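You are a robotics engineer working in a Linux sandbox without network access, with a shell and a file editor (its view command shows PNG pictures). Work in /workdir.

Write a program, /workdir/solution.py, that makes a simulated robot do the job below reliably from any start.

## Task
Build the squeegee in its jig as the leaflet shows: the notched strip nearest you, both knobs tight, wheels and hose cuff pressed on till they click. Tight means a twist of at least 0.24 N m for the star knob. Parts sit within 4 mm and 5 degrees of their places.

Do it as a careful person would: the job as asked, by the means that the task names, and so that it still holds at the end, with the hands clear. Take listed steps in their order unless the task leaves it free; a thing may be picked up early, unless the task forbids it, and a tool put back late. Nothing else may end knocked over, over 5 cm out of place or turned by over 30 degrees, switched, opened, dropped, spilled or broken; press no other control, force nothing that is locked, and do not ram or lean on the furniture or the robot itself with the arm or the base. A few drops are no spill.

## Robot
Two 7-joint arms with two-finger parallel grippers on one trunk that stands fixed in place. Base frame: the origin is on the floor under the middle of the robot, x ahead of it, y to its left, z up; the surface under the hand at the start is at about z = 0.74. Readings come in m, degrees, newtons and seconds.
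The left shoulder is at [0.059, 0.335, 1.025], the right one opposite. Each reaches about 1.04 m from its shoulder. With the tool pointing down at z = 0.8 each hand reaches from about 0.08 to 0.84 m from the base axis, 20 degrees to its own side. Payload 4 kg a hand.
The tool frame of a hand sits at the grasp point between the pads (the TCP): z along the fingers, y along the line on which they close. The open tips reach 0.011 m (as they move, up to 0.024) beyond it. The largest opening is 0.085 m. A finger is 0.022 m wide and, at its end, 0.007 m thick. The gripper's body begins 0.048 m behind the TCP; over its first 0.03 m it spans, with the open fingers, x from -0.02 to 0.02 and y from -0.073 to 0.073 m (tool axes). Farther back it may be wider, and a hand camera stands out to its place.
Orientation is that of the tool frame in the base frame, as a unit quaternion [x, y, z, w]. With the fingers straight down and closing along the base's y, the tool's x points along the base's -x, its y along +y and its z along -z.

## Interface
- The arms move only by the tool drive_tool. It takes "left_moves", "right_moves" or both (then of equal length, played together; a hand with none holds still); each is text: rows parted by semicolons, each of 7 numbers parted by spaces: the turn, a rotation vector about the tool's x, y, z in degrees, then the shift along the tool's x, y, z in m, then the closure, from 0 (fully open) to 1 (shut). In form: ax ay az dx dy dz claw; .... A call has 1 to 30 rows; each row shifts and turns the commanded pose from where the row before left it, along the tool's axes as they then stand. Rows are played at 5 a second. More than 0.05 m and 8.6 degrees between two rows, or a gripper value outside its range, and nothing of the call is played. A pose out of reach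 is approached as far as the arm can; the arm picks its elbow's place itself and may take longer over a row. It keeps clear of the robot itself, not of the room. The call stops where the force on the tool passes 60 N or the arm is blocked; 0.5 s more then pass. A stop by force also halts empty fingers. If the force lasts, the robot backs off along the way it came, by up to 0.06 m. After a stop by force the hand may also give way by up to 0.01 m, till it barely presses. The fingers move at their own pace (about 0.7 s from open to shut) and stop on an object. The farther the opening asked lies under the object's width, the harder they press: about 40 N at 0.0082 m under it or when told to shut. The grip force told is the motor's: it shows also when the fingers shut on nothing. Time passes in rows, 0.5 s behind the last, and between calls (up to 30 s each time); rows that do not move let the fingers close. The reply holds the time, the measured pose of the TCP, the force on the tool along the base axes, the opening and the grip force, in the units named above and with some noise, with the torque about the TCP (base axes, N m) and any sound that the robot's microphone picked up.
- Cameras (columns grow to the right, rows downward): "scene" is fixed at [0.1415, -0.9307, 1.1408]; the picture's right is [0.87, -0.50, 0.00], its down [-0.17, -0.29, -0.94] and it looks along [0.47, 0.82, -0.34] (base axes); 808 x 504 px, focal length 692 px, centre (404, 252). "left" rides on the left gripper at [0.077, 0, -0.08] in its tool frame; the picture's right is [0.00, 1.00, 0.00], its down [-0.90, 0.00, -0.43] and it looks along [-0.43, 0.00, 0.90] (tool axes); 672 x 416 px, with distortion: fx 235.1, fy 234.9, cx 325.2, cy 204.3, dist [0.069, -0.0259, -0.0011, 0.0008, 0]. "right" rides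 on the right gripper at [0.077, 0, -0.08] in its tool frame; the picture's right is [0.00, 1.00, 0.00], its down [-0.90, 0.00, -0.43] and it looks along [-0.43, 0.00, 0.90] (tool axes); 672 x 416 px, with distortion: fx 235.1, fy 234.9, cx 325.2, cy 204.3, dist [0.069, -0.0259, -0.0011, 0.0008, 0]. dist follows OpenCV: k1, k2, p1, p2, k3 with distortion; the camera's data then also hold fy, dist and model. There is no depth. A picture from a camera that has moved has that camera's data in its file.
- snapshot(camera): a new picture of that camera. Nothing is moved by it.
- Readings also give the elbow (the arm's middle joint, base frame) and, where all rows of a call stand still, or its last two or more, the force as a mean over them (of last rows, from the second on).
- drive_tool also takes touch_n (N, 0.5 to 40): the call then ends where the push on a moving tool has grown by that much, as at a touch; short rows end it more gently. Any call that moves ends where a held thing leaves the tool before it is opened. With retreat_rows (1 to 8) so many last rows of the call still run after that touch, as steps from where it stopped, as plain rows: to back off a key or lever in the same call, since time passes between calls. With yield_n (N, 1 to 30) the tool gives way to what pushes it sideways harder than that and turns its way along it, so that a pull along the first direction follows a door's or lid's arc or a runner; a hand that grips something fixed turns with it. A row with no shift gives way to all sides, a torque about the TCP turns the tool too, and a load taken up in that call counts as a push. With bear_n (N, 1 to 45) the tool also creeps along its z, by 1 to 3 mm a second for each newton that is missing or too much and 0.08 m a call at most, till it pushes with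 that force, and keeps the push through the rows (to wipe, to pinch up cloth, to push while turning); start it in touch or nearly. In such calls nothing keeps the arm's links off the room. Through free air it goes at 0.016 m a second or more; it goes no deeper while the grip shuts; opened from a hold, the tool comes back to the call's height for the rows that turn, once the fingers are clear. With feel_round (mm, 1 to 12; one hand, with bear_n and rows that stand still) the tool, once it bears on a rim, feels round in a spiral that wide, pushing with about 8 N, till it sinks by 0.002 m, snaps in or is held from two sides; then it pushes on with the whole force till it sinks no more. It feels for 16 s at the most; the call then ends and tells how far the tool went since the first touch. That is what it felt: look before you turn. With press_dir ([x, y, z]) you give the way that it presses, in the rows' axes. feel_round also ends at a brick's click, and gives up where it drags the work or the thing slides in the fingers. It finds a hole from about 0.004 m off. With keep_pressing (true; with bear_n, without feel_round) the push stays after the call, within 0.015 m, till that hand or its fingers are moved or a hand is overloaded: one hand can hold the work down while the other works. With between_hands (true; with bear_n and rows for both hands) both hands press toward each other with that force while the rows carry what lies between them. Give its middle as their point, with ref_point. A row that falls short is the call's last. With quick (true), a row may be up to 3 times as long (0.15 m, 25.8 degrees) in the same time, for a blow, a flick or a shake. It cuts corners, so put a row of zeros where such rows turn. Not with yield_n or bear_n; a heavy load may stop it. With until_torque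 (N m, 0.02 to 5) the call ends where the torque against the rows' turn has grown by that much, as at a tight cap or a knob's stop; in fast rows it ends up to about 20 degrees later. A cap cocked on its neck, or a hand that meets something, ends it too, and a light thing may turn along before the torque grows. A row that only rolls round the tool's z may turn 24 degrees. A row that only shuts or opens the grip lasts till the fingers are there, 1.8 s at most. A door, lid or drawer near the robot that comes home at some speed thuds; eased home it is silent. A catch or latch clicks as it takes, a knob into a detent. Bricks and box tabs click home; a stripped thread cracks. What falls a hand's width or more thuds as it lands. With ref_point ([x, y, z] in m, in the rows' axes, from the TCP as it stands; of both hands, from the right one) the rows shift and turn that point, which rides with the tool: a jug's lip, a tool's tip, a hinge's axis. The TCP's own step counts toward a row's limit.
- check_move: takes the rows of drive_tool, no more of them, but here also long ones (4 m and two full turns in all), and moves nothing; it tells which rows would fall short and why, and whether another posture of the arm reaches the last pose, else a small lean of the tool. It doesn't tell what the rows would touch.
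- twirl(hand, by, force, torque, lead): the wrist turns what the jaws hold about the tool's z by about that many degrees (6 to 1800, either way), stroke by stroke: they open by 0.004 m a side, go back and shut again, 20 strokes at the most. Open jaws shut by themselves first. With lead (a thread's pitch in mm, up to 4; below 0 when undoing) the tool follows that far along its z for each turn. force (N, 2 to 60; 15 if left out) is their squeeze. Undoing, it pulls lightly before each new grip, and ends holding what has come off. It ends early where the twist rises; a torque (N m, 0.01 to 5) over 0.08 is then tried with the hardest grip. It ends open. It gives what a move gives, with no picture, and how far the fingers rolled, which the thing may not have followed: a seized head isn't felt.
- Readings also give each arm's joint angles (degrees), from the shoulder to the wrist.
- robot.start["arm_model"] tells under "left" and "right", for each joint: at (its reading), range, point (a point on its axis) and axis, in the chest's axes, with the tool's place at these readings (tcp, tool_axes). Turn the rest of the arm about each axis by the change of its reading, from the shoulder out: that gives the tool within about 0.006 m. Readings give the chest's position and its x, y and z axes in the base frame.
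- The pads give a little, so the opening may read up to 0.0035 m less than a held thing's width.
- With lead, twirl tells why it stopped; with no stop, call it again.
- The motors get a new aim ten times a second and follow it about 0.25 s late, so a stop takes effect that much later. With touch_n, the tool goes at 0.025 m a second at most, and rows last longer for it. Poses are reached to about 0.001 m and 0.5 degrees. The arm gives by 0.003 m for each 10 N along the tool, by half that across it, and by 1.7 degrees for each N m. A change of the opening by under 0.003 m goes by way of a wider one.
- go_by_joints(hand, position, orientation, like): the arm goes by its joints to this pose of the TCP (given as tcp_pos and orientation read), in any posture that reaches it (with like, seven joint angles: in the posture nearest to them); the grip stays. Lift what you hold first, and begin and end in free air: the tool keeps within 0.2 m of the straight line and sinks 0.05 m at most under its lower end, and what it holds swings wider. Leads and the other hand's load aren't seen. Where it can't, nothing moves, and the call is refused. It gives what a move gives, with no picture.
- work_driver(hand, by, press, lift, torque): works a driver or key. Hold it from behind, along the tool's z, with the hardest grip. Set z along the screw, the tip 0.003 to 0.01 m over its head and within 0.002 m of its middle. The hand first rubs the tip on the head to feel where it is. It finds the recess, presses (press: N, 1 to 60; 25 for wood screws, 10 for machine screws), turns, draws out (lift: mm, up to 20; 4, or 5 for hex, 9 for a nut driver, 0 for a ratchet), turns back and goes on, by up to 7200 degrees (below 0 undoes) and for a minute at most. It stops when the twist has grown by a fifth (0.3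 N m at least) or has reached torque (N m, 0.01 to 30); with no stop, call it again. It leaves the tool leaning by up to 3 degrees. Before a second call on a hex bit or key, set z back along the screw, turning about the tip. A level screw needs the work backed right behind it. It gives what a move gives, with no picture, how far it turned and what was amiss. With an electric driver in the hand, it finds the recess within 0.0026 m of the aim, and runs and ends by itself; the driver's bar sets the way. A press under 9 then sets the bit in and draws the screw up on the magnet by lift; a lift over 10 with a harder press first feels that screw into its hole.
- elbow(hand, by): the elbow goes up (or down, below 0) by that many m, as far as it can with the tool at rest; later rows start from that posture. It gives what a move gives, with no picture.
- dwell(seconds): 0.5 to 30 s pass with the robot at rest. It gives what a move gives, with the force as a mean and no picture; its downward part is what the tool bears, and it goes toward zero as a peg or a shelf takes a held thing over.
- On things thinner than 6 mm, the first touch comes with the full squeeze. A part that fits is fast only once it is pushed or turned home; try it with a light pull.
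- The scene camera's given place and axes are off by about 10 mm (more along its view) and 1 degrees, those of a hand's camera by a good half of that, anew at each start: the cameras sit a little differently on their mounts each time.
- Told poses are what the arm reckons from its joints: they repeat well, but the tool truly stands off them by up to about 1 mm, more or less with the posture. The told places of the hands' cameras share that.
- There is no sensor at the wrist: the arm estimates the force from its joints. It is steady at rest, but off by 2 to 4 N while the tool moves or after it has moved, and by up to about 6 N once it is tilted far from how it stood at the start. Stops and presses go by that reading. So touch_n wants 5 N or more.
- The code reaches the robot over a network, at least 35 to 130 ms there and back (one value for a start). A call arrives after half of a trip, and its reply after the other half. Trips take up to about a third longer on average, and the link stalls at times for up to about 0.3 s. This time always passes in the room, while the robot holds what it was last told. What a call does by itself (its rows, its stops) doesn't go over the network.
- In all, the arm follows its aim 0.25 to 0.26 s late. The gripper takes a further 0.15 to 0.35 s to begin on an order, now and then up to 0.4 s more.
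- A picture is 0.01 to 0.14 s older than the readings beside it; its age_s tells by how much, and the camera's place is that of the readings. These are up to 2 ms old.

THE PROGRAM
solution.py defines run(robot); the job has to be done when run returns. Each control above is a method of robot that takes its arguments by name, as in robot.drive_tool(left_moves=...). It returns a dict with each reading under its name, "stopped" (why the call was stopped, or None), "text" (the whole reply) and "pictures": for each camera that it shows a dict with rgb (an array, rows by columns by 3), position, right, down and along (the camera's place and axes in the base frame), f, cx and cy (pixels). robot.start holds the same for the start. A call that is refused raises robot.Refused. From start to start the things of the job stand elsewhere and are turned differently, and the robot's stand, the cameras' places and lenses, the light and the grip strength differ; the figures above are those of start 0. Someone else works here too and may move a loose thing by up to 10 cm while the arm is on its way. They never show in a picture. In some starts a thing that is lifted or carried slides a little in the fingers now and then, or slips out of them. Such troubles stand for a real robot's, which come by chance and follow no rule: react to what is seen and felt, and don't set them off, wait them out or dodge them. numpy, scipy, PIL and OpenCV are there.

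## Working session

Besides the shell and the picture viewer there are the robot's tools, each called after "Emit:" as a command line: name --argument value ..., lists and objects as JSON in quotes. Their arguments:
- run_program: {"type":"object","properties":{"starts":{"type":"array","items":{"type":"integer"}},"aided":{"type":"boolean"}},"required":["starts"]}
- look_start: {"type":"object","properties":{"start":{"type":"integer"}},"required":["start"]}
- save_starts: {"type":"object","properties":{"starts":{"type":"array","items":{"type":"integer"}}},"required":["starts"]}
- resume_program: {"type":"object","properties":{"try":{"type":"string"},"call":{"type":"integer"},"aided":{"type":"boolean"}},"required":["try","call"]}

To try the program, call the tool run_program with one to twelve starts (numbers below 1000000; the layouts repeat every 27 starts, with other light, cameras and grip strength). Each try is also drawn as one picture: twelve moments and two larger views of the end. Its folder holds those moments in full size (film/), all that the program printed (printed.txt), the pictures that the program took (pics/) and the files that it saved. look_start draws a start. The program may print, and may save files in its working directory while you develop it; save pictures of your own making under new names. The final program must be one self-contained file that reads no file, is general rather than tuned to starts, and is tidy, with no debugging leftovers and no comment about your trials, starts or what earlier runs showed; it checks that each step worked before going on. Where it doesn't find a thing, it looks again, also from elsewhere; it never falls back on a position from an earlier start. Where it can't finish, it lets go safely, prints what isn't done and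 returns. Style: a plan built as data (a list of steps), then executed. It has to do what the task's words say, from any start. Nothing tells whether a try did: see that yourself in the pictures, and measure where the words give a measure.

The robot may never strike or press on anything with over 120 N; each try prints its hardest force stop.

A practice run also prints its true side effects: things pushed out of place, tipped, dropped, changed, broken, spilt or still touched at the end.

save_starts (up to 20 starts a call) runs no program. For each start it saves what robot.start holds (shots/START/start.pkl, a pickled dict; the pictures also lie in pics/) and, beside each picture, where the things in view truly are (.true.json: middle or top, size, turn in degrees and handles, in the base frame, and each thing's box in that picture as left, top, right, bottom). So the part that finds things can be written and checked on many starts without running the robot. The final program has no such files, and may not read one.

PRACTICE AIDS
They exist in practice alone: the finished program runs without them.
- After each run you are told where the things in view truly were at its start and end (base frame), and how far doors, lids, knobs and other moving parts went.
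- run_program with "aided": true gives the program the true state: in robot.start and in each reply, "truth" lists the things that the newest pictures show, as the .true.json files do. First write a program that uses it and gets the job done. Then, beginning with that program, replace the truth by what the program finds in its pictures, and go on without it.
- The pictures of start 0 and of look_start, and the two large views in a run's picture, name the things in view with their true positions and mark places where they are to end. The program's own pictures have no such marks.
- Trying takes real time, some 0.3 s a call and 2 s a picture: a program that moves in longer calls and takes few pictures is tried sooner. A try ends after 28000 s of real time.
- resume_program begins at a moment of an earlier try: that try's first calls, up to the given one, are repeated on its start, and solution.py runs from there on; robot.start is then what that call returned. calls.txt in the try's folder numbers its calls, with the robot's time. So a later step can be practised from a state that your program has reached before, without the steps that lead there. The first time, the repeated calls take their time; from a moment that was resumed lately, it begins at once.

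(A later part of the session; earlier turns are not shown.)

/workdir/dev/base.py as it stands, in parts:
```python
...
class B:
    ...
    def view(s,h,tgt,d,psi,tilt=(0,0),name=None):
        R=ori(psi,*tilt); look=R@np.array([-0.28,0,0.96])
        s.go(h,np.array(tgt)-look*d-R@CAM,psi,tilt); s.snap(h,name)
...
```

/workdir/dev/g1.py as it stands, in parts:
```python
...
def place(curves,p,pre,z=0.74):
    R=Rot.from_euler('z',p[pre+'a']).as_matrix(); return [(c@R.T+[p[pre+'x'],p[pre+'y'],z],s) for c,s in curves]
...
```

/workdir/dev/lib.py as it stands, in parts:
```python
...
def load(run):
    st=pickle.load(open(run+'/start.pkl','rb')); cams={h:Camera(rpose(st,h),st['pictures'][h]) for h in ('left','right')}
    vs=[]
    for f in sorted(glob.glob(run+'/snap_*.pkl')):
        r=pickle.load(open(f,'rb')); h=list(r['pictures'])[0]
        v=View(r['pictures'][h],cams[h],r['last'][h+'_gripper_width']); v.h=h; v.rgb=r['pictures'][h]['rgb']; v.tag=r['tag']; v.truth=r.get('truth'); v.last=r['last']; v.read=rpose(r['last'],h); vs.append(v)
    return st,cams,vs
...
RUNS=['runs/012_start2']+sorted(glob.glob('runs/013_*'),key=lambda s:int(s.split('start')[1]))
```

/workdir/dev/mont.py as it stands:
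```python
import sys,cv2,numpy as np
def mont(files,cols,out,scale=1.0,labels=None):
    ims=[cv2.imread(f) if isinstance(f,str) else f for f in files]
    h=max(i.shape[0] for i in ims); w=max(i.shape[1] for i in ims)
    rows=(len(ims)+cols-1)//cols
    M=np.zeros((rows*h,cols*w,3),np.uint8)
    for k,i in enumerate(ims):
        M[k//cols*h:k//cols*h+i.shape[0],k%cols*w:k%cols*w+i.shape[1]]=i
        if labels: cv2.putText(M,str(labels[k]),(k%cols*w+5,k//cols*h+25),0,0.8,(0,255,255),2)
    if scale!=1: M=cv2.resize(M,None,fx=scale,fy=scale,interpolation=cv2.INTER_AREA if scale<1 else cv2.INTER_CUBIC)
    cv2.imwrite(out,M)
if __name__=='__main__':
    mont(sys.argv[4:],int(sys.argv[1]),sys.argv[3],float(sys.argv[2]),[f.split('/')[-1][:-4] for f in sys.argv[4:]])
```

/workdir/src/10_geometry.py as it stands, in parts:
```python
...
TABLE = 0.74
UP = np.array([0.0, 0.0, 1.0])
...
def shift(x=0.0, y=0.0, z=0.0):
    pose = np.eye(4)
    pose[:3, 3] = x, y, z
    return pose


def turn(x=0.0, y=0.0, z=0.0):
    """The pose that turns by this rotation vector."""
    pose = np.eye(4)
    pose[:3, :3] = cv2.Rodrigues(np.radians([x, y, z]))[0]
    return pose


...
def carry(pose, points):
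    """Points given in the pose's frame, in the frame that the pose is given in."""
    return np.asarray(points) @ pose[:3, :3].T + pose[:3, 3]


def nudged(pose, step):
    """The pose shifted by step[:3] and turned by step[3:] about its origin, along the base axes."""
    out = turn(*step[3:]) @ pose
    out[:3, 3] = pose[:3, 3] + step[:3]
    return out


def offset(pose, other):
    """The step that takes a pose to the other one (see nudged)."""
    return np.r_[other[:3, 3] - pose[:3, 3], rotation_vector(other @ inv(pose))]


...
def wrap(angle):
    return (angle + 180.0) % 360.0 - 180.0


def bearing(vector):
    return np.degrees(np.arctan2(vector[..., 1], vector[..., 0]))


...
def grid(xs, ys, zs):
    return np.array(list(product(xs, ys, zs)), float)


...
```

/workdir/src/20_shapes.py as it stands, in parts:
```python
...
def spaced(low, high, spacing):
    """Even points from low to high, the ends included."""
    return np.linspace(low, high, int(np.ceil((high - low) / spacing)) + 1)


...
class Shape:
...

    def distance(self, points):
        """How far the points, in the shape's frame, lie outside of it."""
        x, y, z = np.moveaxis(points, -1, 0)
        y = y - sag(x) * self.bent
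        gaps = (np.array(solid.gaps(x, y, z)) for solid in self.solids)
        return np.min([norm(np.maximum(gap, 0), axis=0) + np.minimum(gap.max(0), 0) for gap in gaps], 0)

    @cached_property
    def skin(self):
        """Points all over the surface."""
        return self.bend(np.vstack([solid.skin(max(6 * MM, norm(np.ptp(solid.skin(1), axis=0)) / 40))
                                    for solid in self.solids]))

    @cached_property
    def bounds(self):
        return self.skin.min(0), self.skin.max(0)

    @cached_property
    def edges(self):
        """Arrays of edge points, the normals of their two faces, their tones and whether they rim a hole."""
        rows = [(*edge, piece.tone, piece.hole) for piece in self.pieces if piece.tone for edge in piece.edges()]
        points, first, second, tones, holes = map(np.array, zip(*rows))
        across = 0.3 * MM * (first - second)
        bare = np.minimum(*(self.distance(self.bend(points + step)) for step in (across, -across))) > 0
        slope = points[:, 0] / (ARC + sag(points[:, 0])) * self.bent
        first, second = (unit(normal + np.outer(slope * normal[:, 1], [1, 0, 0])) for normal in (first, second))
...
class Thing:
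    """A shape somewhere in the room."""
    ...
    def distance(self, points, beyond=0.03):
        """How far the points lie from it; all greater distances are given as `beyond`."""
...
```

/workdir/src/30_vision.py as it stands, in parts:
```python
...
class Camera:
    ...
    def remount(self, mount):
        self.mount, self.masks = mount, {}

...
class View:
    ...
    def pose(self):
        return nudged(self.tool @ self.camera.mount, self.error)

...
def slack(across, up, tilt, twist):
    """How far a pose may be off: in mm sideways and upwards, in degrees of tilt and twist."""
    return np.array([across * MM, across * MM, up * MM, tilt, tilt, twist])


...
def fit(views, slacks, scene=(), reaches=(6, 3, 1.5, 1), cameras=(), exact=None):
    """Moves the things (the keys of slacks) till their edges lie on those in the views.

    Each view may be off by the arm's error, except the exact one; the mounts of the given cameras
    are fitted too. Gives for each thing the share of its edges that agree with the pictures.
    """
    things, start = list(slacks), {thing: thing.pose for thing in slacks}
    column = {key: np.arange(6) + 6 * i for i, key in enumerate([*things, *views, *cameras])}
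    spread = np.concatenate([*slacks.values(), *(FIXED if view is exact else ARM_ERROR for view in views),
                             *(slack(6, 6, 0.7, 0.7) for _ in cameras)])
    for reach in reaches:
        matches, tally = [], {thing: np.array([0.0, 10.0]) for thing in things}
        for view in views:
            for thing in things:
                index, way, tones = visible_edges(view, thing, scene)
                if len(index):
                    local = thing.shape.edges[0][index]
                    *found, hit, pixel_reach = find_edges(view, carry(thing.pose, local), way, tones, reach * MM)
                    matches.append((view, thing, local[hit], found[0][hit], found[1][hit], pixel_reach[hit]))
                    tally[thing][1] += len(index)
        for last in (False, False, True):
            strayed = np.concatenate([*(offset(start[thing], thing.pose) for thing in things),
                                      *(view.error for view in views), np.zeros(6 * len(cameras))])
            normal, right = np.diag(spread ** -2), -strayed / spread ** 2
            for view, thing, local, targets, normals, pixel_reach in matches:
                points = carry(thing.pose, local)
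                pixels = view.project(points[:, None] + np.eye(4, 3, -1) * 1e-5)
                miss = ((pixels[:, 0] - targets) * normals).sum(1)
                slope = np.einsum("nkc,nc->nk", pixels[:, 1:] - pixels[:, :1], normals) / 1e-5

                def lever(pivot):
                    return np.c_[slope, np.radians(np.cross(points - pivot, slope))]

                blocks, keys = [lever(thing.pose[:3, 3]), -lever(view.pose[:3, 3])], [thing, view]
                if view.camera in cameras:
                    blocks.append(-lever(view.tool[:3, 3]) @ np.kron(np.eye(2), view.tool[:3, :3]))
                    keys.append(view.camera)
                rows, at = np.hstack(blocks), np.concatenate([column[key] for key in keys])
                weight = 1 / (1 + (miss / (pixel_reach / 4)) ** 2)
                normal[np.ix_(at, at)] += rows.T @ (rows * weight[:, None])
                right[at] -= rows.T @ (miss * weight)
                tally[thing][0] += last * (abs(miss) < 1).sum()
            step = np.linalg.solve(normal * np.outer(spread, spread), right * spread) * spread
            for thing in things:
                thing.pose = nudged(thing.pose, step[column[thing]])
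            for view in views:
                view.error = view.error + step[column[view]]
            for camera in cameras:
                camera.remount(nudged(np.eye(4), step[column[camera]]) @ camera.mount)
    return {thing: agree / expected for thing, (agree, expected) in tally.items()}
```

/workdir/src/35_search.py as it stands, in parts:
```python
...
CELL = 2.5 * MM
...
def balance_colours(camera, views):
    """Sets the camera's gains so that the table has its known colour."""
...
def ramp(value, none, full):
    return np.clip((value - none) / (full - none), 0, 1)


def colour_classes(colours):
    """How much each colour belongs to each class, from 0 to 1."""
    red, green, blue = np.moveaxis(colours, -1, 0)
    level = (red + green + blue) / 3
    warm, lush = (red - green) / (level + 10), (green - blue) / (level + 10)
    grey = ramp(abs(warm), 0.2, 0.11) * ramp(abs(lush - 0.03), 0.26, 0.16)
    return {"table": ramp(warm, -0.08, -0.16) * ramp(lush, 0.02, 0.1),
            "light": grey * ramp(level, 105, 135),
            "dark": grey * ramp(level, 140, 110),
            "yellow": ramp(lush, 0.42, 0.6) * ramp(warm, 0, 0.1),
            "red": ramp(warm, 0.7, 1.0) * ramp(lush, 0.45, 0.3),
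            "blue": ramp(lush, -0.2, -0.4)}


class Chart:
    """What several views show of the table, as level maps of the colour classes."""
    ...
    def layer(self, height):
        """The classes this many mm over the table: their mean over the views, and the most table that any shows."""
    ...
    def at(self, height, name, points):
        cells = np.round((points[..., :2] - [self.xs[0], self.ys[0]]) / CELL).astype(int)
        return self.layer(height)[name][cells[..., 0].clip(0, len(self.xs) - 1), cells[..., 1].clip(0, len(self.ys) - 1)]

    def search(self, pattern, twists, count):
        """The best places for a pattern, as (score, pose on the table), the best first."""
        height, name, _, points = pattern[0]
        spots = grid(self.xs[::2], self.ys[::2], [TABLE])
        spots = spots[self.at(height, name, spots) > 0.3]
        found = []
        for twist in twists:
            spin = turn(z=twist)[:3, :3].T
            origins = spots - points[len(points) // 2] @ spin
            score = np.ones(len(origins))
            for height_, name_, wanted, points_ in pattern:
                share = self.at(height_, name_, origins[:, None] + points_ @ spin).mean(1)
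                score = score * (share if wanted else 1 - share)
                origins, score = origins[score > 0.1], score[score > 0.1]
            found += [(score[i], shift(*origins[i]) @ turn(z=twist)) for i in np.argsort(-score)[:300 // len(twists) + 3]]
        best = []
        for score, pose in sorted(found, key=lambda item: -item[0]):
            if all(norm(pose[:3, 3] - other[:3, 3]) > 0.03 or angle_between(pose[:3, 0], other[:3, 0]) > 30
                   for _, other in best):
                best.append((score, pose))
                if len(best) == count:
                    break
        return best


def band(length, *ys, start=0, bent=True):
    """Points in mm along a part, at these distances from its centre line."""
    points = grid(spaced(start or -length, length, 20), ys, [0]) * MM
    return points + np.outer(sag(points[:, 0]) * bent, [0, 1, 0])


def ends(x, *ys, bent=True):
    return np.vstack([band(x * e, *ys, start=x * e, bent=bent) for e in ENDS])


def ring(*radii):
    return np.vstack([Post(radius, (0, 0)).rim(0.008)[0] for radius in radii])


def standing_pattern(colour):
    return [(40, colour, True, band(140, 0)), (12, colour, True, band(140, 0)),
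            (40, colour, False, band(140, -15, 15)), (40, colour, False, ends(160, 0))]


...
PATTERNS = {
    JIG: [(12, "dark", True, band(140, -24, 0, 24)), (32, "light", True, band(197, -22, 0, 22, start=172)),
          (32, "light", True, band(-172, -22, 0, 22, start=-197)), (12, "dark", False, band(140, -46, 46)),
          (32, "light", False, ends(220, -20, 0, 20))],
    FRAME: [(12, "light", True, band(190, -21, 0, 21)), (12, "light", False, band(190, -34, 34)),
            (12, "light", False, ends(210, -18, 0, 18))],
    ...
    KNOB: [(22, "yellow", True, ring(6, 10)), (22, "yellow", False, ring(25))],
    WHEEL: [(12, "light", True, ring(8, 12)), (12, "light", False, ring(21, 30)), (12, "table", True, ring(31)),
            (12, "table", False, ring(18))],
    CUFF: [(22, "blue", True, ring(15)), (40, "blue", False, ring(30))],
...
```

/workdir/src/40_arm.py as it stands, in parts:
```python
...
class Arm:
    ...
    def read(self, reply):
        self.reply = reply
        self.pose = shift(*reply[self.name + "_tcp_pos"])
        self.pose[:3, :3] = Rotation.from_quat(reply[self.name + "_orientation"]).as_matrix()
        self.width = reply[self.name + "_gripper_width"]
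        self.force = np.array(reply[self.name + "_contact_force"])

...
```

View /workdir/dev/m.png

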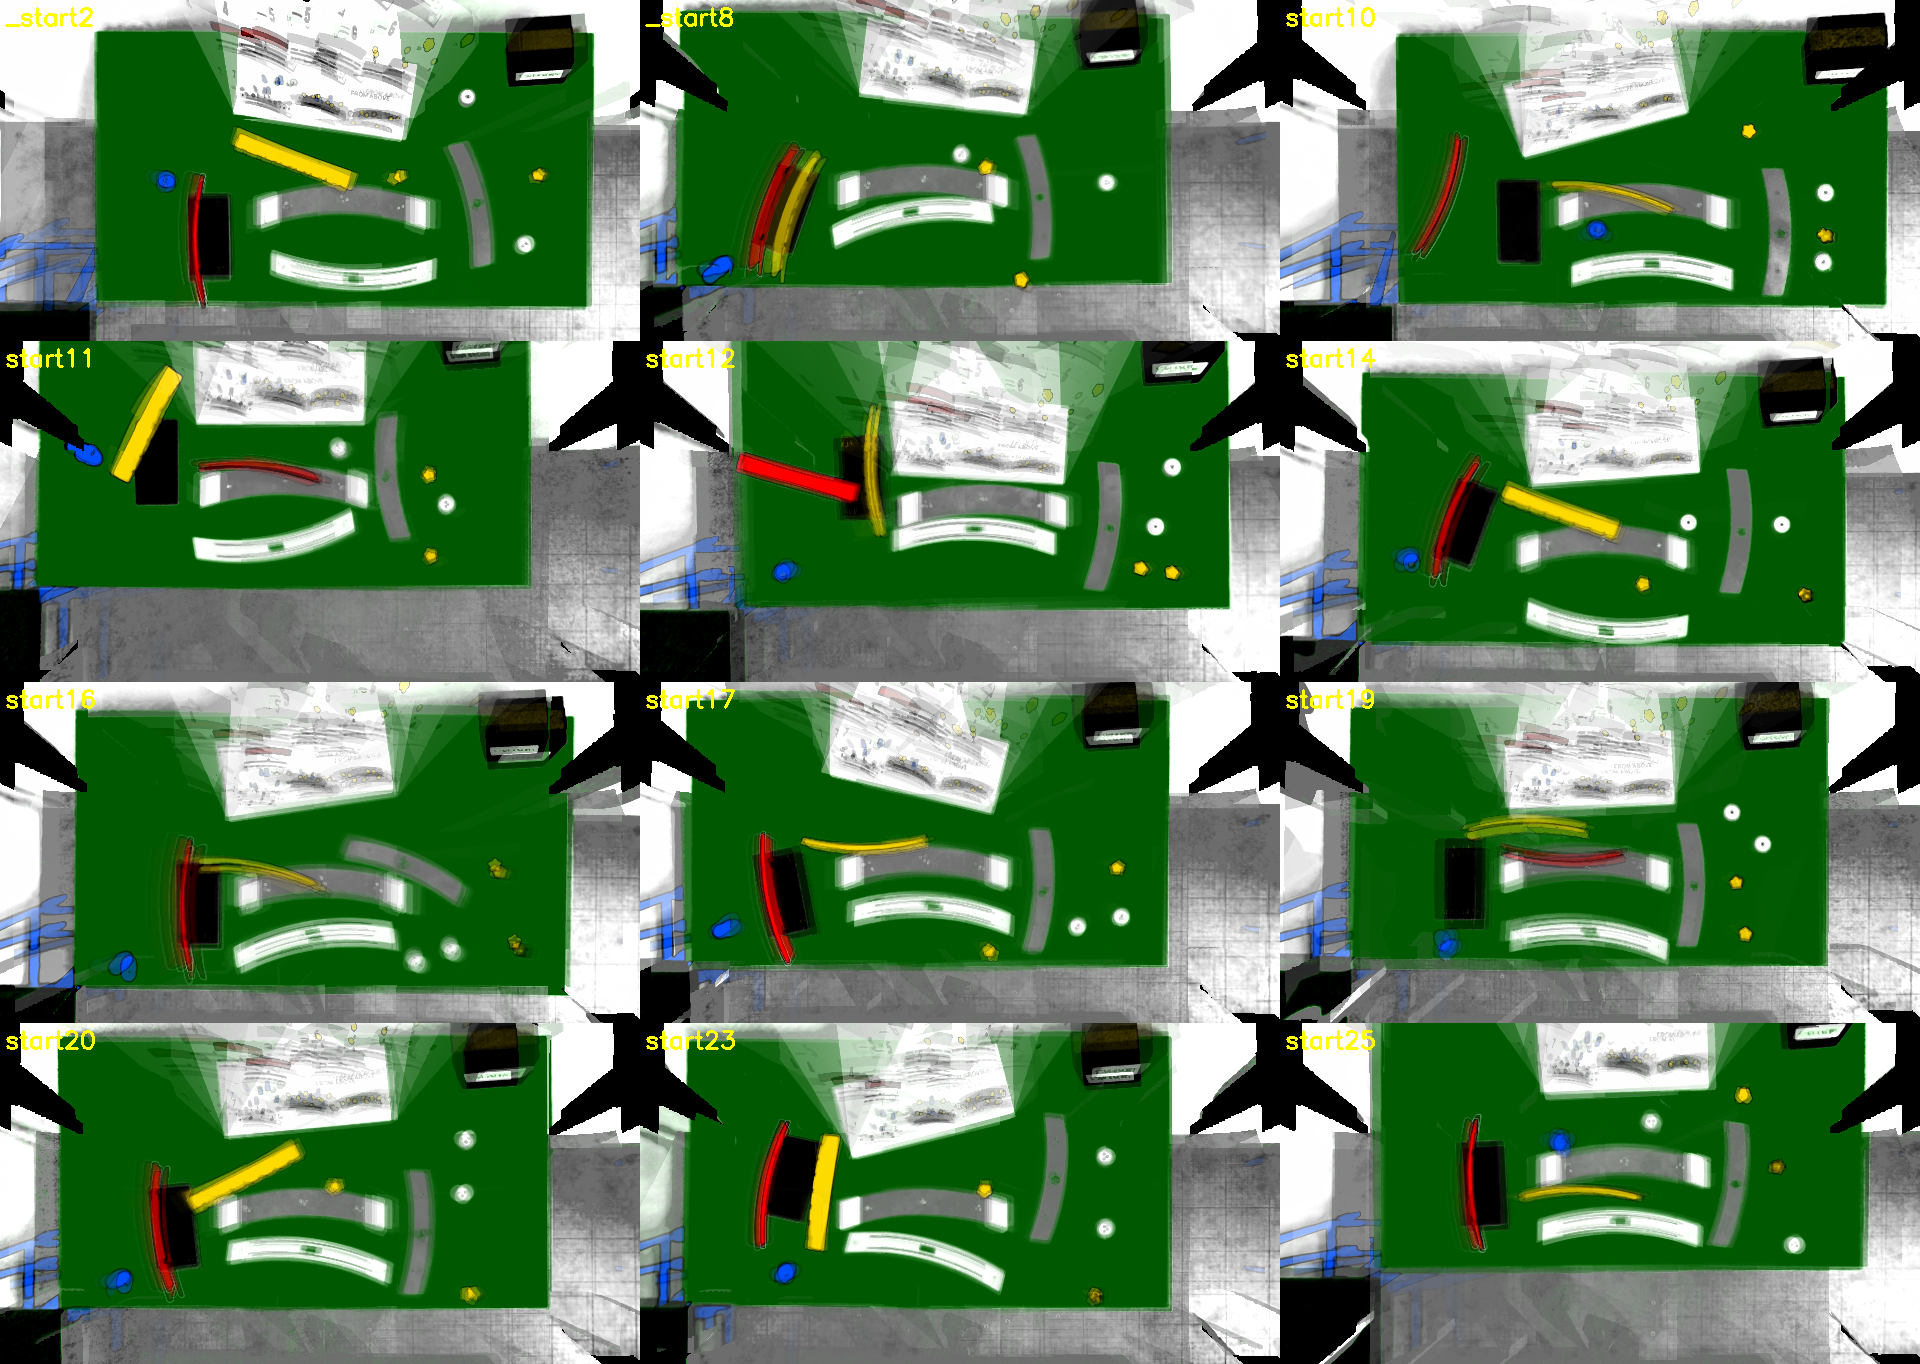

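```bash
cd /workdir; python3 - <<'E'
s=open('src/35_search.py').read()
s=s.replace('''"yellow": ramp(lush, 0.42, 0.6) * ramp(warm, 0, 0.1),''','''"yellow": ramp(lush - 0.6 * abs(warm), 0.2, 0.35) * ramp(warm, -0.15, -0.05),''')
s=s.replace('''    WHEEL: [(12, "light", True, ring(8, 12)), (12, "light", False, ring(21, 30)), (12, "table", True, ring(31)),
            (12, "table", False, ring(18))],''','''    WHEEL: [(12, "light", True, ring(8, 12)), (12, "light", False, ring(28)), (12, "bare", True, ring(28)),
            (12, "table", False, ring(18))],''')
open('src/35_search.py','w').write(s)
E
cat > dev/t3.py <<'E'
from lib import *
import sys
out={}
for run in RUNS:
    st,cams,vs=load(run); sv=[v for v in vs if v.tag=='survey']
    for h,c in cams.items(): balance_colours(c,[v for v in sv if v.camera is c])
    t=time.time(); ch=Chart(sv); T={}; sc=[]
    for n,sh in (('jig',JIG),('frame',FRAME),('cover',COVER)):
        b=ch.search(PATTERNS[sh],range(0,360,3),3); T[n]=Thing(n,sh,b[0][1]); sc.append([round(x[0],2) for x in b])
    t1=time.time()-t; t=time.time()
    S=list(T.values()); sl={x:slack(10,0.01,0.001,3) for x in S}
    s=fit(sv,sl,S,reaches=(14,10,7,5,3,2),cameras=list(cams.values()))
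    m0={h:offset(c.told,c.mount)*K for h,c in cams.items()}; t2=time.time()-t
    print(run,np.array(sum(sc,[])),np.array(list(s.values())),round(t1,1),round(t2,1))
    jv=[v for v in vs if v.tag=='jig']
    if jv:
        s=fit(sv+jv,sl,S,reaches=(4,2,1.5,1),cameras=list(cams.values()))
        for h,c in cams.items(): print('  ',h,offset(c.told,c.mount)*K,'chg',offset(c.told,c.mount)*K-m0[h])
        print('   err rms',np.sqrt(np.mean([(v.error*K)**2 for v in jv],0)),np.array(list(s.values())),'jig',T['jig'].pose[:2,3],bearing(T['jig'].pose[:3,0]).round(1))
    out[run]=({h:c.mount for h,c in cams.items()},{n:x.pose for n,x in T.items()})
pickle.dump(out,open('dev/t3.pkl','wb'))
E
python3 dev/t3.py
```

```text
runs/012_start2 [0.8  0.18 0.18 0.7  0.51 0.45 0.81 0.55 0.49] [0.776 0.844 0.985] 24.2 0.8
   left [ 2.296  0.48  -4.367 -0.657  0.387 -0.001] chg [-0.094 -0.22  -0.302  0.015  0.017 -0.028]
   right [ 8.071  4.07   3.352  0.176  0.056 -0.344] chg [ 0.104  0.094 -0.138 -0.007 -0.008 -0.014]
   err rms [0.25  0.192 0.265 0.032 0.02  0.018] [0.819 0.867 0.991] jig [ 0.556 -0.06 ] -89.9
runs/013_start8 [0.88 0.21 0.2  0.67 0.46 0.46 0.88 0.57 0.55] [0.715 0.928 0.885] 21.9 1.0
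   left [-0.509  7.79   4.711  0.354  0.012  0.114] chg [-0.063  0.038 -0.294  0.001  0.067  0.038]
   right [-0.203 -0.284 -3.95  -0.39  -0.299  0.576] chg [ 0.058 -0.701 -0.097 -0.086  0.033  0.01 ]
   err rms [0.285 0.237 0.306 0.07  0.07  0.048] [0.74  0.933 0.914] jig [0.605 0.09 ] -90.1
runs/013_start10 [0.73 0.22 0.2  0.74 0.45 0.44 0.9  0.59 0.56] [0.754 0.85  0.954] 24.8 1.3
   left [ 3.304  2.586 -4.577 -0.277  0.047  0.521] chg [-0.057  0.119  0.045  0.03   0.021  0.   ]
   right [-4.601 -0.037  7.068 -0.172  0.128 -0.392] chg [-0.201 -0.276 -0.095 -0.021  0.026 -0.027]
   err rms [0.134 0.144 0.326 0.046 0.022 0.022] [0.783 0.89  0.972] jig [ 0.555 -0.11 ] -90.0
runs/013_start11 [0.78 0.24 0.19 0.7  0.47 0.44 0.87 0.6  0.58] [0.749 0.929 0.902] 32.8 1.0
runs/013_start12 [0.73 0.23 0.22 0.75 0.45 0.43 0.93 0.61 0.6 ] [0.672 0.872 0.904] 28.5 1.3
   left [-2.905  2.968 -3.132 -0.057 -0.589  0.622] chg [-0.785  0.228 -0.432  0.012  0.016  0.088]
   right [-2.707 -1.217 11.863 -0.437  0.063 -0.108] chg [-0.041 -0.211 -0.185 -0.038  0.054  0.028]
   err rms [0.321 0.166 0.215 0.053 0.07  0.053] [0.688 0.905 0.933] jig [ 0.655 -0.06 ] -89.8
runs/013_start14 [0.79 0.19 0.18 0.64 0.4  0.4  0.97 0.62 0.61] [0.716 0.818 0.962] 32.3 1.5
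   left [ 3.03   7.231 -4.72   0.122 -0.003 -0.686] chg [-0.151  0.211 -0.291  0.071  0.041  0.007]
   right [-0.246 -2.789  0.604 -0.485 -0.124  0.017] chg [ 0.176  0.106  0.013  0.041 -0.021 -0.005]
   err rms [0.16  0.221 0.305 0.05  0.036 0.043] [0.774 0.856 0.946] jig [ 0.555 -0.01 ] -90.0
runs/013_start16 [0.65 0.21 0.19 0.63 0.41 0.4  0.59 0.53 0.5 ] [0.624 0.608 0.708] 29.0 1.4
   left [ 1.129  5.286  1.944 -0.106  0.685 -0.167] chg [-4.657  0.661 -5.796 -0.064  0.897 -0.1  ]
   right [ 0.119  6.654 11.449 -0.247  0.218 -0.887] chg [ 0.417 -4.211  0.873 -0.702 -0.102  0.045]
   err rms [0.18  0.238 0.266 0.069 0.04  0.029] [0.75  0.866 0.851] jig [ 0.556 -0.01 ] -90.0
runs/013_start17 [0.77 0.17 0.17 0.54 0.49 0.46 0.85 0.59 0.56] [0.763 0.911 0.947] 30.8 1.1
   left [-2.355 -0.917  3.889  0.439 -1.132  0.41 ] chg [ 0.097 -0.291  0.233 -0.031  0.003 -0.005]
   right [ 0.494 -0.247 -4.518  0.445  0.334 -0.357] chg [ 0.417 -0.248  0.053 -0.014 -0.065 -0.031]
   err rms [0.248 0.361 0.192 0.052 0.035 0.024] [0.794 0.922 0.962] jig [0.605 0.09 ] -90.0
runs/013_start19 [0.42 0.23 0.19 0.52 0.43 0.43 0.92 0.61 0.58] [0.695 0.783 0.878] 38.8 1.5
   left [ -4.462  -6.235 -11.113   0.487  -0.375  -0.641] chg [ 0.074 -1.935 -0.433 -0.054  0.055  0.02 ]
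   right [ 1.454 -3.769 -4.505 -0.142 -0.139 -0.378] chg [-0.529  0.335 -0.008 -0.007  0.043  0.089]
   err rms [0.8   0.65  0.549 0.092 0.067 0.11 ] [0.719 0.814 0.824] jig [0.604 0.04 ] -89.7
runs/013_start20 [0.91 0.21 0.21 0.64 0.48 0.46 0.69 0.53 0.48] [0.763 0.912 0.914] 32.2 1.6
   left [ 4.626  1.802 -6.537 -0.281  0.406  0.02 ] chg [-0.089 -0.044  0.035  0.005  0.043  0.011]
   right [ 4.217 -0.543  1.303 -0.026  0.461  0.143] chg [ 0.082 -0.118  0.234 -0.017 -0.039  0.021]
   err rms [0.323 0.166 0.239 0.046 0.047 0.02 ] [0.79  0.925 0.947] jig [0.605 0.04 ] -89.9
runs/013_start23 [0.95 0.25 0.2  0.77 0.49 0.48 0.86 0.59 0.59] [0.768 0.921 0.916] 29.8 1.7
   left [-0.107  1.028 -8.67   0.31  -0.028 -0.513] chg [-0.196  0.167 -0.297  0.057  0.055  0.008]
   right [-1.976 -4.08   7.081  0.142  0.047  0.144] chg [ 0.126 -0.303  0.067  0.002  0.001 -0.005]
   err rms [0.175 0.212 0.187 0.052 0.048 0.021] [0.8   0.929 0.928] jig [0.605 0.09 ] -90.0
runs/013_start25 [0.81 0.22 0.18 0.64 0.5  0.43 0.78 0.58 0.49] [0.754 0.941 0.846] 28.6 1.6
runs/013_start26 [0.85 0.2  0.16 0.84 0.52 0.48 0.67 0.53 0.5 ] [0.761 0.931 0.853] 33.0 1.4
   left [ 0.252 -3.692 -1.045 -0.39  -0.611 -0.233] chg [ 0.07  -0.056  0.217  0.017 -0.022  0.042]
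   right [-5.391  2.249 10.602  0.585 -0.636  0.647] chg [-0.377 -0.771  0.307 -0.074 -0.01  -0.007]
   err rms [0.173 0.328 0.329 0.049 0.045 0.04 ] [0.797 0.933 0.897] jig [0.656 0.09 ] -90.0
```

```bash
cd /workdir; python3 - <<'E'
s=open('src/35_search.py').read()
s=s.replace('''        height, name, _, points = pattern[0]
        spots = grid(self.xs[::2], self.ys[::2], [TABLE])
        spots = spots[self.at(height, name, spots) > 0.3]
''','''        height, name, _, points = pattern[0]
        spots = self.table_spots[self.at(height, name, self.table_spots) > 0.3]
''')
s=s.replace('''    def search(self''','''    @cached_property
    def table_spots(self):
        """Points all over the table's top."""
        bare = cv2.morphologyEx((self.layer(12)["table"] > 0.6).astype(np.uint8), cv2.MORPH_OPEN, np.ones((9, 9)))
        top = np.zeros_like(bare)
        if bare.any():
            cv2.fillConvexPoly(top, cv2.convexHull(cv2.findNonZero(bare)), 1)
        rows, columns = np.nonzero(cv2.dilate(top, np.ones((9, 9)))[::2, ::2])
        return np.c_[self.xs[2 * rows], self.ys[2 * columns], np.full(len(rows), TABLE)]

    def search(self''')
s=s.replace('''                share = self.at(height_, name_, origins[:, None] + points_ @ spin).mean(1)
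''','''                share = self.at(height_, name_, origins[:, None, :2] + (points_ @ spin)[:, :2]).mean(1)
''').replace("origins, score = origins[score > 0.1], score[score > 0.1]","origins, score = origins[score > 0.2], score[score > 0.2]")
s=s.replace("spaced(start or -length, length, 20)","spaced(start or -length, length, 25)")
open('src/35_search.py','w').write(s)
s=open('src/30_vision.py').read()
s=s.replace("*(view.error for view in views), np.zeros(6 * len(cameras))])","*(view.error for view in views),\n                                      *(offset(camera.told, camera.mount) for camera in cameras)])")
s=s.replace("blocks.append(-lever(view.tool[:3, 3]) @ np.kron(np.eye(2), view.tool[:3, :3]))","blocks.append(blocks[1] @ np.kron(np.eye(2), view.tool[:3, :3]))")
s=s.replace("camera.remount(nudged(np.eye(4), step[column[camera]]) @ camera.mount)","camera.remount(nudged(camera.mount, step[column[camera]]))")
s=s.replace("*(slack(6, 6, 0.7, 0.7) for _ in cameras)","*(slack(5, 5, 0.5, 0.5) for _ in cameras)")
open('src/30_vision.py','w').write(s)
s=open('dev/t3.py').read()
s=s.replace("reaches=(14,10,7,5,3,2)","reaches=(20,20,15,15,10,10,7,5,3,2)").replace("range(0,360,3)","range(0,360,4)")
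open('dev/t3.py','w').write(s)
E
python3 dev/t3.py | cut -c1-140
```

```text
runs/012_start2 [0.71 0.53 0.48 0.43 0.77 0.54 0.52] [0.759 0.157 0.981] 6.6 2.0
   left [ 2.772  0.73  -4.484 -0.586  0.343  0.025] chg [-1.81  -4.506  0.442 -0.627  0.272  0.032]
   right [ 8.264  3.921  3.248  0.143  0.057 -0.312] chg [ 0.638  0.419  0.025  0.036 -0.064 -0.071]
   err rms [0.242 0.185 0.225 0.039 0.027 0.02 ] [0.819 0.138 0.989] jig [ 0.556 -0.06 ] -90.0
runs/013_start8 [0.87 0.21 0.53 0.44 0.41 0.85 0.57 0.54] [0.714 0.929 0.882] 5.1 2.2
   left [-0.512  7.739  4.702  0.348  0.013  0.103] chg [-0.044  0.168 -0.287  0.017  0.065  0.044]
   right [-0.208 -0.283 -3.94  -0.386 -0.296  0.562] chg [ 0.098 -0.72  -0.088 -0.091  0.024  0.016]
   err rms [0.288 0.232 0.306 0.072 0.07  0.048] [0.74  0.933 0.915] jig [0.605 0.09 ] -90.0
runs/013_start10 [0.69 0.22 0.79 0.43 0.41 0.9  0.57 0.57] [0.753 0.849 0.955] 4.0 2.4
   left [ 3.299  2.575 -4.565 -0.275  0.046  0.515] chg [-0.031  0.136  0.012  0.028  0.02   0.009]
   right [-4.59  -0.036  7.054 -0.171  0.127 -0.391] chg [-0.216 -0.275 -0.089 -0.022  0.027 -0.026]
   err rms [0.135 0.144 0.328 0.045 0.022 0.023] [0.783 0.89  0.971] jig [ 0.555 -0.11 ] -90.0
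runs/013_start11 [0.75 0.23 0.6  0.45 0.44 0.85 0.58 0.57] [0.747 0.929 0.904] 6.4 3.4
runs/013_start12 [0.66 0.23 0.22 0.47 0.41 0.39 0.88 0.6  0.57] [0.71  0.936 0.939] 7.6 2.9
   left [-3.039  3.248 -3.042 -0.048 -0.691  0.847] chg [ 0.299 -0.11  -0.24   0.01  -0.002  0.009]
   right [-2.618 -1.066 11.865 -0.448  0.058  0.066] chg [-0.034 -0.599 -0.127 -0.061  0.052 -0.   ]
   err rms [0.18  0.14  0.219 0.031 0.061 0.034] [0.708 0.938 0.952] jig [ 0.655 -0.06 ] -90.0
runs/013_start14 [0.71 0.21 0.64 0.39 0.39 0.96 0.61 0.6 ] [0.718 0.818 0.963] 5.6 3.4
   left [ 3.016  7.201 -4.71   0.118 -0.002 -0.676] chg [-0.16   0.254 -0.34   0.076  0.042  0.001]
   right [-0.252 -2.77   0.599 -0.481 -0.123  0.024] chg [ 0.171  0.059  0.001  0.035 -0.02  -0.008]
   err rms [0.164 0.219 0.303 0.051 0.034 0.042] [0.774 0.856 0.946] jig [ 0.555 -0.01 ] -90.0
runs/013_start16 [0.5  0.57 0.41 0.4  0.57 0.51 0.5 ] [0.742 0.869 0.852] 6.3 2.5
   left [ 1.16   5.342  1.964 -0.104  0.677 -0.174] chg [-0.196  0.159 -0.242  0.027  0.072  0.01 ]
   right [ 0.125  6.674 11.435 -0.244  0.218 -0.871] chg [ 0.293 -0.102  0.23  -0.028 -0.043 -0.004]
   err rms [0.172 0.243 0.271 0.068 0.044 0.031] [0.768 0.902 0.867] jig [ 0.556 -0.01 ] -90.0
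runs/013_start17 [0.65 0.52 0.44 0.43 0.86 0.58 0.55] [0.763 0.911 0.949] 4.6 2.0
   left [-2.379 -0.931  3.872  0.434 -1.121  0.407] chg [ 0.156 -0.275  0.259 -0.026 -0.009 -0.004]
   right [ 0.505 -0.255 -4.505  0.441  0.331 -0.355] chg [ 0.331 -0.201  0.008 -0.006 -0.051 -0.033]
   err rms [0.251 0.361 0.193 0.051 0.037 0.025] [0.793 0.922 0.962] jig [0.605 0.09 ] -90.0
runs/013_start19 [0.39 0.23 0.51 0.38 0.38 0.91 0.6  0.57] [0.77  0.875 0.923] 4.8 2.8
   left [ -4.056  -6.87  -10.417   0.724  -0.46   -0.239] chg [ 0.146 -0.291  0.111  0.016  0.007 -0.023]
   right [ 1.951 -3.625 -4.332 -0.178 -0.164 -0.109] chg [-0.191 -0.557  0.031 -0.053  0.002 -0.018]
   err rms [0.32  0.253 0.293 0.05  0.034 0.01 ] [0.806 0.904 0.941] jig [0.605 0.04 ] -89.9
runs/013_start20 [0.77 0.55 0.47 0.45 0.68 0.54 0.47] [0.763 0.911 0.914] 6.8 3.2
   left [ 4.621  1.799 -6.52  -0.28   0.403  0.018] chg [-0.102 -0.046 -0.     0.003  0.047  0.011]
   right [ 4.214 -0.545  1.304 -0.026  0.458  0.139] chg [ 0.068 -0.12   0.227 -0.017 -0.035  0.022]
   err rms [0.323 0.164 0.237 0.048 0.046 0.021] [0.789 0.925 0.947] jig [0.605 0.04 ] -89.9
runs/013_start23 [0.93 0.22 0.5  0.44 0.42 0.89 0.59 0.58] [0.768 0.922 0.916] 6.0 1.6
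   left [-0.088  1.016 -8.652  0.306 -0.031 -0.504] chg [-0.206  0.225 -0.355  0.065  0.057  0.005]
   right [-1.969 -4.064  7.069  0.142  0.046  0.148] chg [ 0.118 -0.32   0.084  0.001  0.002 -0.006]
   err rms [0.173 0.216 0.196 0.052 0.048 0.02 ] [0.8   0.93  0.928] jig [0.605 0.09 ] -90.0
runs/013_start25 [0.66 0.24 0.54 0.49 0.4  0.78 0.58 0.51] [0.753 0.94  0.847] 3.7 2.0
runs/013_start26 [0.84 0.22 0.54 0.51 0.49 0.65 0.52 0.48] [0.765 0.93  0.903] 3.3 1.7
   left [ 0.195 -3.727 -1.057 -0.387 -0.61  -0.23 ] chg [ 0.034 -0.099  0.167  0.01  -0.013  0.035]
   right [-5.646  2.12  10.618  0.578 -0.676  0.648] chg [ 0.157 -0.461  0.284 -0.036 -0.011 -0.007]
   err rms [0.209 0.245 0.311 0.048 0.048 0.039] [0.796 0.933 0.93 ] jig [0.655 0.09 ] -90.0
```

```bash
cd /workdir; python3 - <<'E'
s=open('src/35_search.py').read()
a=s.index('    def search(self'); b=s.index('def band(')
s=s[:a]+'''    def best_of(self, pattern, origins, twist, count):
        """The origins at which the pattern, twisted so, matches best, as (score, pose)."""
        score = np.ones(len(origins))
        for height, name, wanted, points in pattern:
            share = self.at(height, name, origins[:, None, :2] + carry(turn(z=twist), points)[:, :2]).mean(1)
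            score = score * (share if wanted else 1 - share)
            origins, score = origins[score > 0.12], score[score > 0.12]
        return [(score[i], shift(*origins[i]) @ turn(z=twist)) for i in np.argsort(-score)[:count]]

    def search(self, pattern, count):
        """The best places for a pattern on the table, as (score, pose), the best first."""
        height, name, _, points = pattern[0]
        spots = self.table_spots[self.at(height, name, self.table_spots) > 0.3]
        twists = range(0, 360, 4) if np.ptp(points[:, 0]) > 0.1 else [0]
        rough = [match for twist in twists for match in self.best_of(pattern, spots, twist, 400 // len(twists))]
        nearby = grid(*[np.arange(-2, 3) * CELL] * 2, [0])
        fine = [match for _, pose in distinct(rough, count + 3) for twist in (-3, -2, -1, 0, 1, 2, 3)
                for match in self.best_of(pattern, pose[:3, 3] + nearby, bearing(pose[:3, 0]) + twist, 1)]
        return distinct(fine, count)


def distinct(matches, count):
    """The best of the (score, pose) pairs that are not at the same place."""
    best = []
    for score, pose in sorted(matches, key=lambda match: -match[0]):
        if len(best) < count and all(norm(pose[:3, 3] - other[:3, 3]) > 0.03 or pose[:3, 0] @ other[:3, 0] < 0.85
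                                     for _, other in best):
            best.append((score, pose))
    return best


'''+s[b:]
a=s.index('def standing_pattern')
s=s[:a]+'''ON_TABLE, ANYHOW = slack(8, 0.01, 0.001, 3), slack(8, 6, 8, 4)
UPRIGHT = [np.eye(4)]
ON_ITS_SIDE = [shift(0, 0.0215, 0.022) @ turn(x=90), shift(0, -0.0215, 0.005) @ turn(x=-90)]


def strip_looks(colour):
    standing = [(40, colour, True, band(140, 0)), (12, colour, True, band(140, 0)),
                (40, colour, False, band(140, -15, 15)), (40, colour, False, ends(160, 0))]
    lying = [(12, colour, True, band(140, -15, 0, 15, bent=False)), (12, colour, False, band(140, -30, 30, bent=False)),
             (12, colour, False, ends(160, -12, 0, 12, bent=False))]
    return [(standing, [shift(z=0.003)], ANYHOW), (lying, ON_ITS_SIDE, ANYHOW)]


# How each shape may look from above: a pattern of (height in mm, colour class, whether it should show, points),
# the poses that the shape may have in that pattern, and how far it may be off them.
LOOKS = {
    JIG: [([(12, "dark", True, band(140, -24, 0, 24)), (32, "light", True, band(197, -22, 0, 22, start=172)),
            (32, "light", True, band(-172, -22, 0, 22, start=-197)), (12, "dark", False, band(140, -46, 46)),
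            (32, "light", False, ends(220, -20, 0, 20))], UPRIGHT, ON_TABLE)],
    FRAME: [([(12, "light", True, band(190, -21, 0, 21)), (12, "light", False, band(190, -34, 34)),
              (12, "light", False, ends(210, -18, 0, 18))], UPRIGHT, ON_TABLE)],
    COVER: [([(12, "dark", True, band(145, -19, 0, 19)), (12, "dark", False, band(145, -35, 35)),
              (12, "dark", False, ends(166, -18, 0, 18))], UPRIGHT, ON_TABLE)],
    NOTCHED: strip_looks("yellow"),
    PLAIN: strip_looks("red"),
    KNOB: [([(22, "yellow", True, ring(6, 10)), (22, "yellow", False, ring(25))],
            [turn(z=twist) for twist in (0, 24, 48)], slack(8, 0.01, 0.001, 20))],
    WHEEL: [([(12, "light", True, ring(8, 12)), (12, "light", False, ring(28)), (12, "bare", True, ring(28)),
              (12, "table", False, ring(18))], UPRIGHT, ON_TABLE)],
    CUFF: [([(22, "blue", True, ring(15)), (40, "blue", False, ring(30))], UPRIGHT, ON_TABLE)],
}
LEAFLET_FOOT = [(0, "bare", False, band(195, 12, 50, 90, bent=False)), (0, "light", True, band(195, 12, 40, bent=False)),
                (0, "bare", True, band(195, -10, -25, bent=False)), (0, "bare", True, ends(225, 10, 40, bent=False))]
LEAFLET_LEAN = turn(x=-35)


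def best_fit(views, thing, guesses, scene, reaches=(6, 4, 2, 1.5)):
    """Fits the thing from each guess (pose, slack), leaves it at the best, and gives that one's agreement."""
    errors, results = [view.error for view in views], []
    for thing.pose, freedom in guesses:
        results.append((fit(views, {thing: freedom}, scene, reaches)[thing], thing.pose))
        for view, error in zip(views, errors):
            view.error = error
    agreement, thing.pose = max(results, key=lambda result: result[0])
    return agreement


def find(thing, chart, scene):
    """Looks all over the chart for the thing, though not where others like it are. Gives the agreement."""
    others = [other for other in scene if other is not thing and other.shape in (thing.shape, LEAFLET)]
    matches = [(score, pose, poses, freedom) for pattern, poses, freedom in LOOKS[thing.shape]
               for score, pose in chart.search(pattern, 5)
               if all(other.distance(pose[None, :3, 3] + 0.012 * UP)[0] > 0.012 for other in others)]
    if not matches:
        return 0
    best = max(score for score, *_ in matches)
    guesses = [(pose @ within, freedom) for score, pose, poses, freedom in matches for within in poses
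               if score > 0.75 * best]
    views = sorted(chart.views, key=lambda view: norm(view.pose[:3, 3] - guesses[0][0][:3, 3]))
    return best_fit(views[:8], thing, guesses, scene)
'''
open('src/35_search.py','w').write(s)
E
cat > dev/t4.py <<'E'
from lib import *
import sys
NAMES={'frame':(FRAME,'frame'),'cover':(COVER,'cover'),'notched':(NOTCHED,'notched'),'plain':(PLAIN,'plain'),'cuff':(CUFF,'cuff'),'knob1':(KNOB,'knob'),'knob2':(KNOB,'knob'),'wheel1':(WHEEL,'wheel'),'wheel2':(WHEEL,'wheel')}
out={}
for run in (RUNS if len(sys.argv)<2 else [r for r in RUNS if r.split('start')[1] in sys.argv[1:]]):
    st,cams,vs=load(run); sv=[v for v in vs if v.tag=='survey']; t=time.time()
    truth=[x for v in vs for x in v.truth or []]
    for h,c in cams.items(): balance_colours(c,[v for v in sv if v.camera is c])
    ch=Chart(sv); T={}
    for n,sh in (('jig',JIG),('frame',FRAME),('cover',COVER)):
        T[n]=Thing(n,sh,ch.search(LOOKS[sh][0][0],1)[0][1])
    S=list(T.values()); sl={x:ON_TABLE for x in S}
    s=fit(sv,sl,S,reaches=(20,20,15,15,10,10,7,5,3,2),cameras=list(cams.values()))
    s=fit(sv+[v for v in vs if v.tag=='jig'],sl,S,reaches=(3,2,1),cameras=list(cams.values()))
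    ch=Chart(sv); b=ch.search(LEAFLET_FOOT,2); lf=Thing('leaflet',LEAFLET,b[0][1]@LEAFLET_LEAN); S.append(lf); T['leaflet']=lf
    tl=[x for x in truth if x['name']=='leaflet']
    print(run,np.array(list(s.values())),'leaflet',[round(x[0],2) for x in b],(carry(inv(b[0][1]),tl[0]['centre'])*1e3).round() if tl else '',round(wrap(bearing(b[0][1][:3,0])-tl[0]['yaw']),1) if tl else '')
    line=''
    for n,(sh,key) in NAMES.items():
        if n not in T: T[n]=Thing(n,sh); a=find(T[n],ch,S); S.append(T[n])
        else: a=s[T[n]]
        x=T[n]; tt=min((y for y in truth if key in y['name']),key=lambda y:norm(x.middle-y['centre']))
        line+=' %s %.2f %s'%(n,a,((x.middle-tt['centre'])*1e3).round().astype(int))
        if sh in (NOTCHED,PLAIN): line+=' z%s tilt%d'%(x.pose[2,:3].round(2),tt['tilt'])
    print('    ',line,round(time.time()-t))
    out[run]=({h:(c.mount,c.gain) for h,c in cams.items()},{n:x.pose for n,x in T.items()})
pickle.dump(out,open('dev/t4.pkl','wb'))
E
python3 dev/t4.py
```

```text
runs/012_start2 [0.819 0.867 0.991] leaflet [np.float64(0.86), np.float64(0.49)] [  5. 102. 133.] 0.0
      frame 0.87 [0 0 0] cover 0.99 [ 1 -1  1] notched 0.96 [1 0 1] z[-0.02 -1.    0.09] tilt85 plain 0.86 [0 1 1] z[0.   0.02 1.  ] tilt0 cuff 0.75 [0 0 0] knob1 0.89 [3 1 1] knob2 0.83 [ 1 -3  0] wheel1 0.82 [2 0 0] wheel2 0.82 [ 0 -1  0] 27
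runs/013_start8 [0.74  0.933 0.914] leaflet [np.float64(0.91), np.float64(0.47)] [ -7. 102. 133.] 1.0
      frame 0.93 [-1  0  0] cover 0.91 [ 0 -1  1] notched 0.76 [ 0  0 -1] z[-0.    0.02  1.  ] tilt0 plain 0.80 [ 0  1 -1] z[-0.    0.01  1.  ] tilt0 cuff 0.35 [0 0 0] knob1 0.87 [-1  0  1] knob2 0.79 [ 1 -1  1] wheel1 0.77 [-1  0  0] wheel2 0.75 [0 0 0] 20
runs/013_start10 [0.783 0.89  0.971] leaflet [np.float64(0.9), np.float64(0.46)] [ -4. 100. 133.] -1.0
      frame 0.89 [ 0 -1  0] cover 0.97 [ 0 -1  1] notched 0.87 [0 0 0] z[-0.    0.01  1.  ] tilt0 plain 0.79 [1 0 0] z[ 0.   -0.02  1.  ] tilt0 cuff 0.76 [0 0 0] knob1 0.86 [0 0 0] knob2 0.83 [-1  0  0] wheel1 0.78 [ 0 -1  0] wheel2 0.78 [-1 -1  0] 27
runs/013_start11 [0.748 0.928 0.903] leaflet [np.float64(0.95), np.float64(0.47)]  
      frame 0.93 [1 0 0] cover 0.90 [1 0 1] notched 0.88 [1 0 0] z[0.01 0.99 0.15] tilt82 plain 0.85 [ 2  0 -1] z[0.02 0.19 0.98] tilt11 cuff 0.56 [1 0 0] knob1 0.90 [1 2 0] knob2 0.88 [ 1 -1  0] wheel1 0.76 [ 0 -1  0] wheel2 0.76 [1 0 0] 18
runs/013_start12 [0.708 0.937 0.954] leaflet [np.float64(0.63), np.float64(0.57)] [ -1.  91. 133.] 2.0
      frame 0.94 [0 0 0] cover 0.95 [ 0 -1  1] notched 0.80 [ 1 -1  0] z[ 0. -0.  1.] tilt0 plain 0.76 [1 0 0] z[ 0.03 -1.    0.09] tilt85 cuff 0.61 [0 0 0] knob1 0.76 [0 1 0] knob2 0.74 [-1  0  0] wheel1 0.81 [-1  0  0] wheel2 0.78 [0 0 0] 27
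runs/013_start14 [0.775 0.856 0.947] leaflet [np.float64(0.84), np.float64(0.52)] [ -6.  99. 133.] -1.0
      frame 0.86 [0 0 0] cover 0.95 [ 0 -1  1] notched 0.89 [0 0 1] z[ 0.03 -1.    0.03] tilt88 plain 0.76 [ 1  0 -1] z[0.   0.02 1.  ] tilt0 cuff 0.52 [0 0 0] knob1 0.89 [ 1 -1  0] knob2 0.80 [ 0 -1  0] wheel1 0.86 [0 1 0] wheel2 0.82 [0 0 0] 18
runs/013_start16 [0.767 0.903 0.867] leaflet [np.float64(0.92), np.float64(0.43)] [-10. 100. 133.] -0.0
      frame 0.90 [1 0 0] cover 0.87 [ 1 -1  1] notched 0.88 [0 0 0] z[-0.    0.02  1.  ] tilt0 plain 0.79 [0 0 0] z[0.   0.02 1.  ] tilt0 cuff 0.58 [0 1 0] knob1 0.82 [3 1 0] knob2 0.78 [3 1 0] wheel1 0.82 [1 0 0] wheel2 0.80 [0 0 0] 26
runs/013_start17 [0.793 0.922 0.962] leaflet [np.float64(0.89), np.float64(0.48)] [ -7. 102. 133.] 0.0
      frame 0.92 [0 0 0] cover 0.96 [ 0 -1  1] notched 0.77 [ 0  0 -1] z[-0.01  0.14  0.99] tilt9 plain 0.80 [0 1 0] z[0.   0.03 1.  ] tilt0 cuff 0.54 [0 1 0] knob1 0.86 [-2  3  0] knob2 0.83 [0 1 1] wheel1 0.81 [0 1 0] wheel2 0.80 [0 1 0] 21
runs/013_start19 [0.807 0.904 0.941] leaflet [np.float64(0.85), np.float64(0.48)] [ -1.  99. 133.] -1.0
      frame 0.90 [-1 -1  0] cover 0.94 [ 0 -1  1] notched 0.85 [ 1 -1  0] z[-0.    0.01  1.  ] tilt0 plain 0.89 [ 0 -1  0] z[-0.   -0.01  1.  ] tilt0 cuff 0.73 [0 0 0] knob1 0.88 [ 0 -2  1] knob2 0.88 [0 1 1] wheel1 0.83 [1 0 0] wheel2 0.80 [0 0 0] 29
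runs/013_start20 [0.789 0.925 0.947] leaflet [np.float64(0.92), np.float64(0.44)] [ -8.  99. 133.] 1.0
      frame 0.93 [ 0 -1  0] cover 0.95 [ 0 -1  1] notched 0.90 [0 0 0] z[-0.03 -1.    0.07] tilt85 plain 0.79 [0 0 0] z[-0.    0.02  1.  ] tilt0 cuff 0.57 [-1  1  0] knob1 0.89 [2 2 1] knob2 0.86 [ 0 -2  0] wheel1 0.84 [1 0 0] wheel2 0.81 [ 1 -1  0] 23
runs/013_start23 [0.801 0.929 0.927] leaflet [np.float64(0.85), np.float64(0.44)] [ -6. 101. 133.] -1.0
      frame 0.93 [ 0 -1  0] cover 0.93 [ 0 -1  1] notched 0.72 [ 1 -1  0] z[ 0.    0.99 -0.12] tilt85 plain 0.76 [1 0 0] z[-0.    0.03  1.  ] tilt0 cuff 0.51 [0 1 0] knob1 0.88 [2 0 0] knob2 0.87 [ 1 -1  0] wheel1 0.85 [1 0 0] wheel2 0.81 [0 0 0] 25
runs/013_start25 [0.754 0.941 0.846] leaflet [np.float64(0.94), np.float64(0.49)]  
      frame 0.94 [0 0 0] cover 0.85 [ 0 -1  0] notched 0.85 [1 0 0] z[-0.    0.01  1.  ] tilt0 plain 0.78 [ 0  0 -1] z[-0.    0.02  1.  ] tilt0 cuff 0.68 [0 0 0] knob1 0.84 [2 3 0] knob2 0.80 [-1  1  0] wheel1 0.77 [0 0 0] wheel2 0.72 [0 0 0] 20
runs/013_start26 [0.796 0.933 0.93 ] leaflet [np.float64(0.8), np.float64(0.56)] [  8.  98. 133.] 1.0
      frame 0.93 [0 0 0] cover 0.93 [ 0 -1  1] notched 0.81 [1 0 0] z[0.   0.04 1.  ] tilt0 plain 0.38 [12  8 -9] z[ 0.07 -0.98  0.19] tilt0 cuff 0.81 [ 1 -1  0] knob1 0.84 [ 4 -1  1] knob2 0.79 [2 2 0] wheel1 0.76 [0 0 0] wheel2 0.76 [1 0 0] 20
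```

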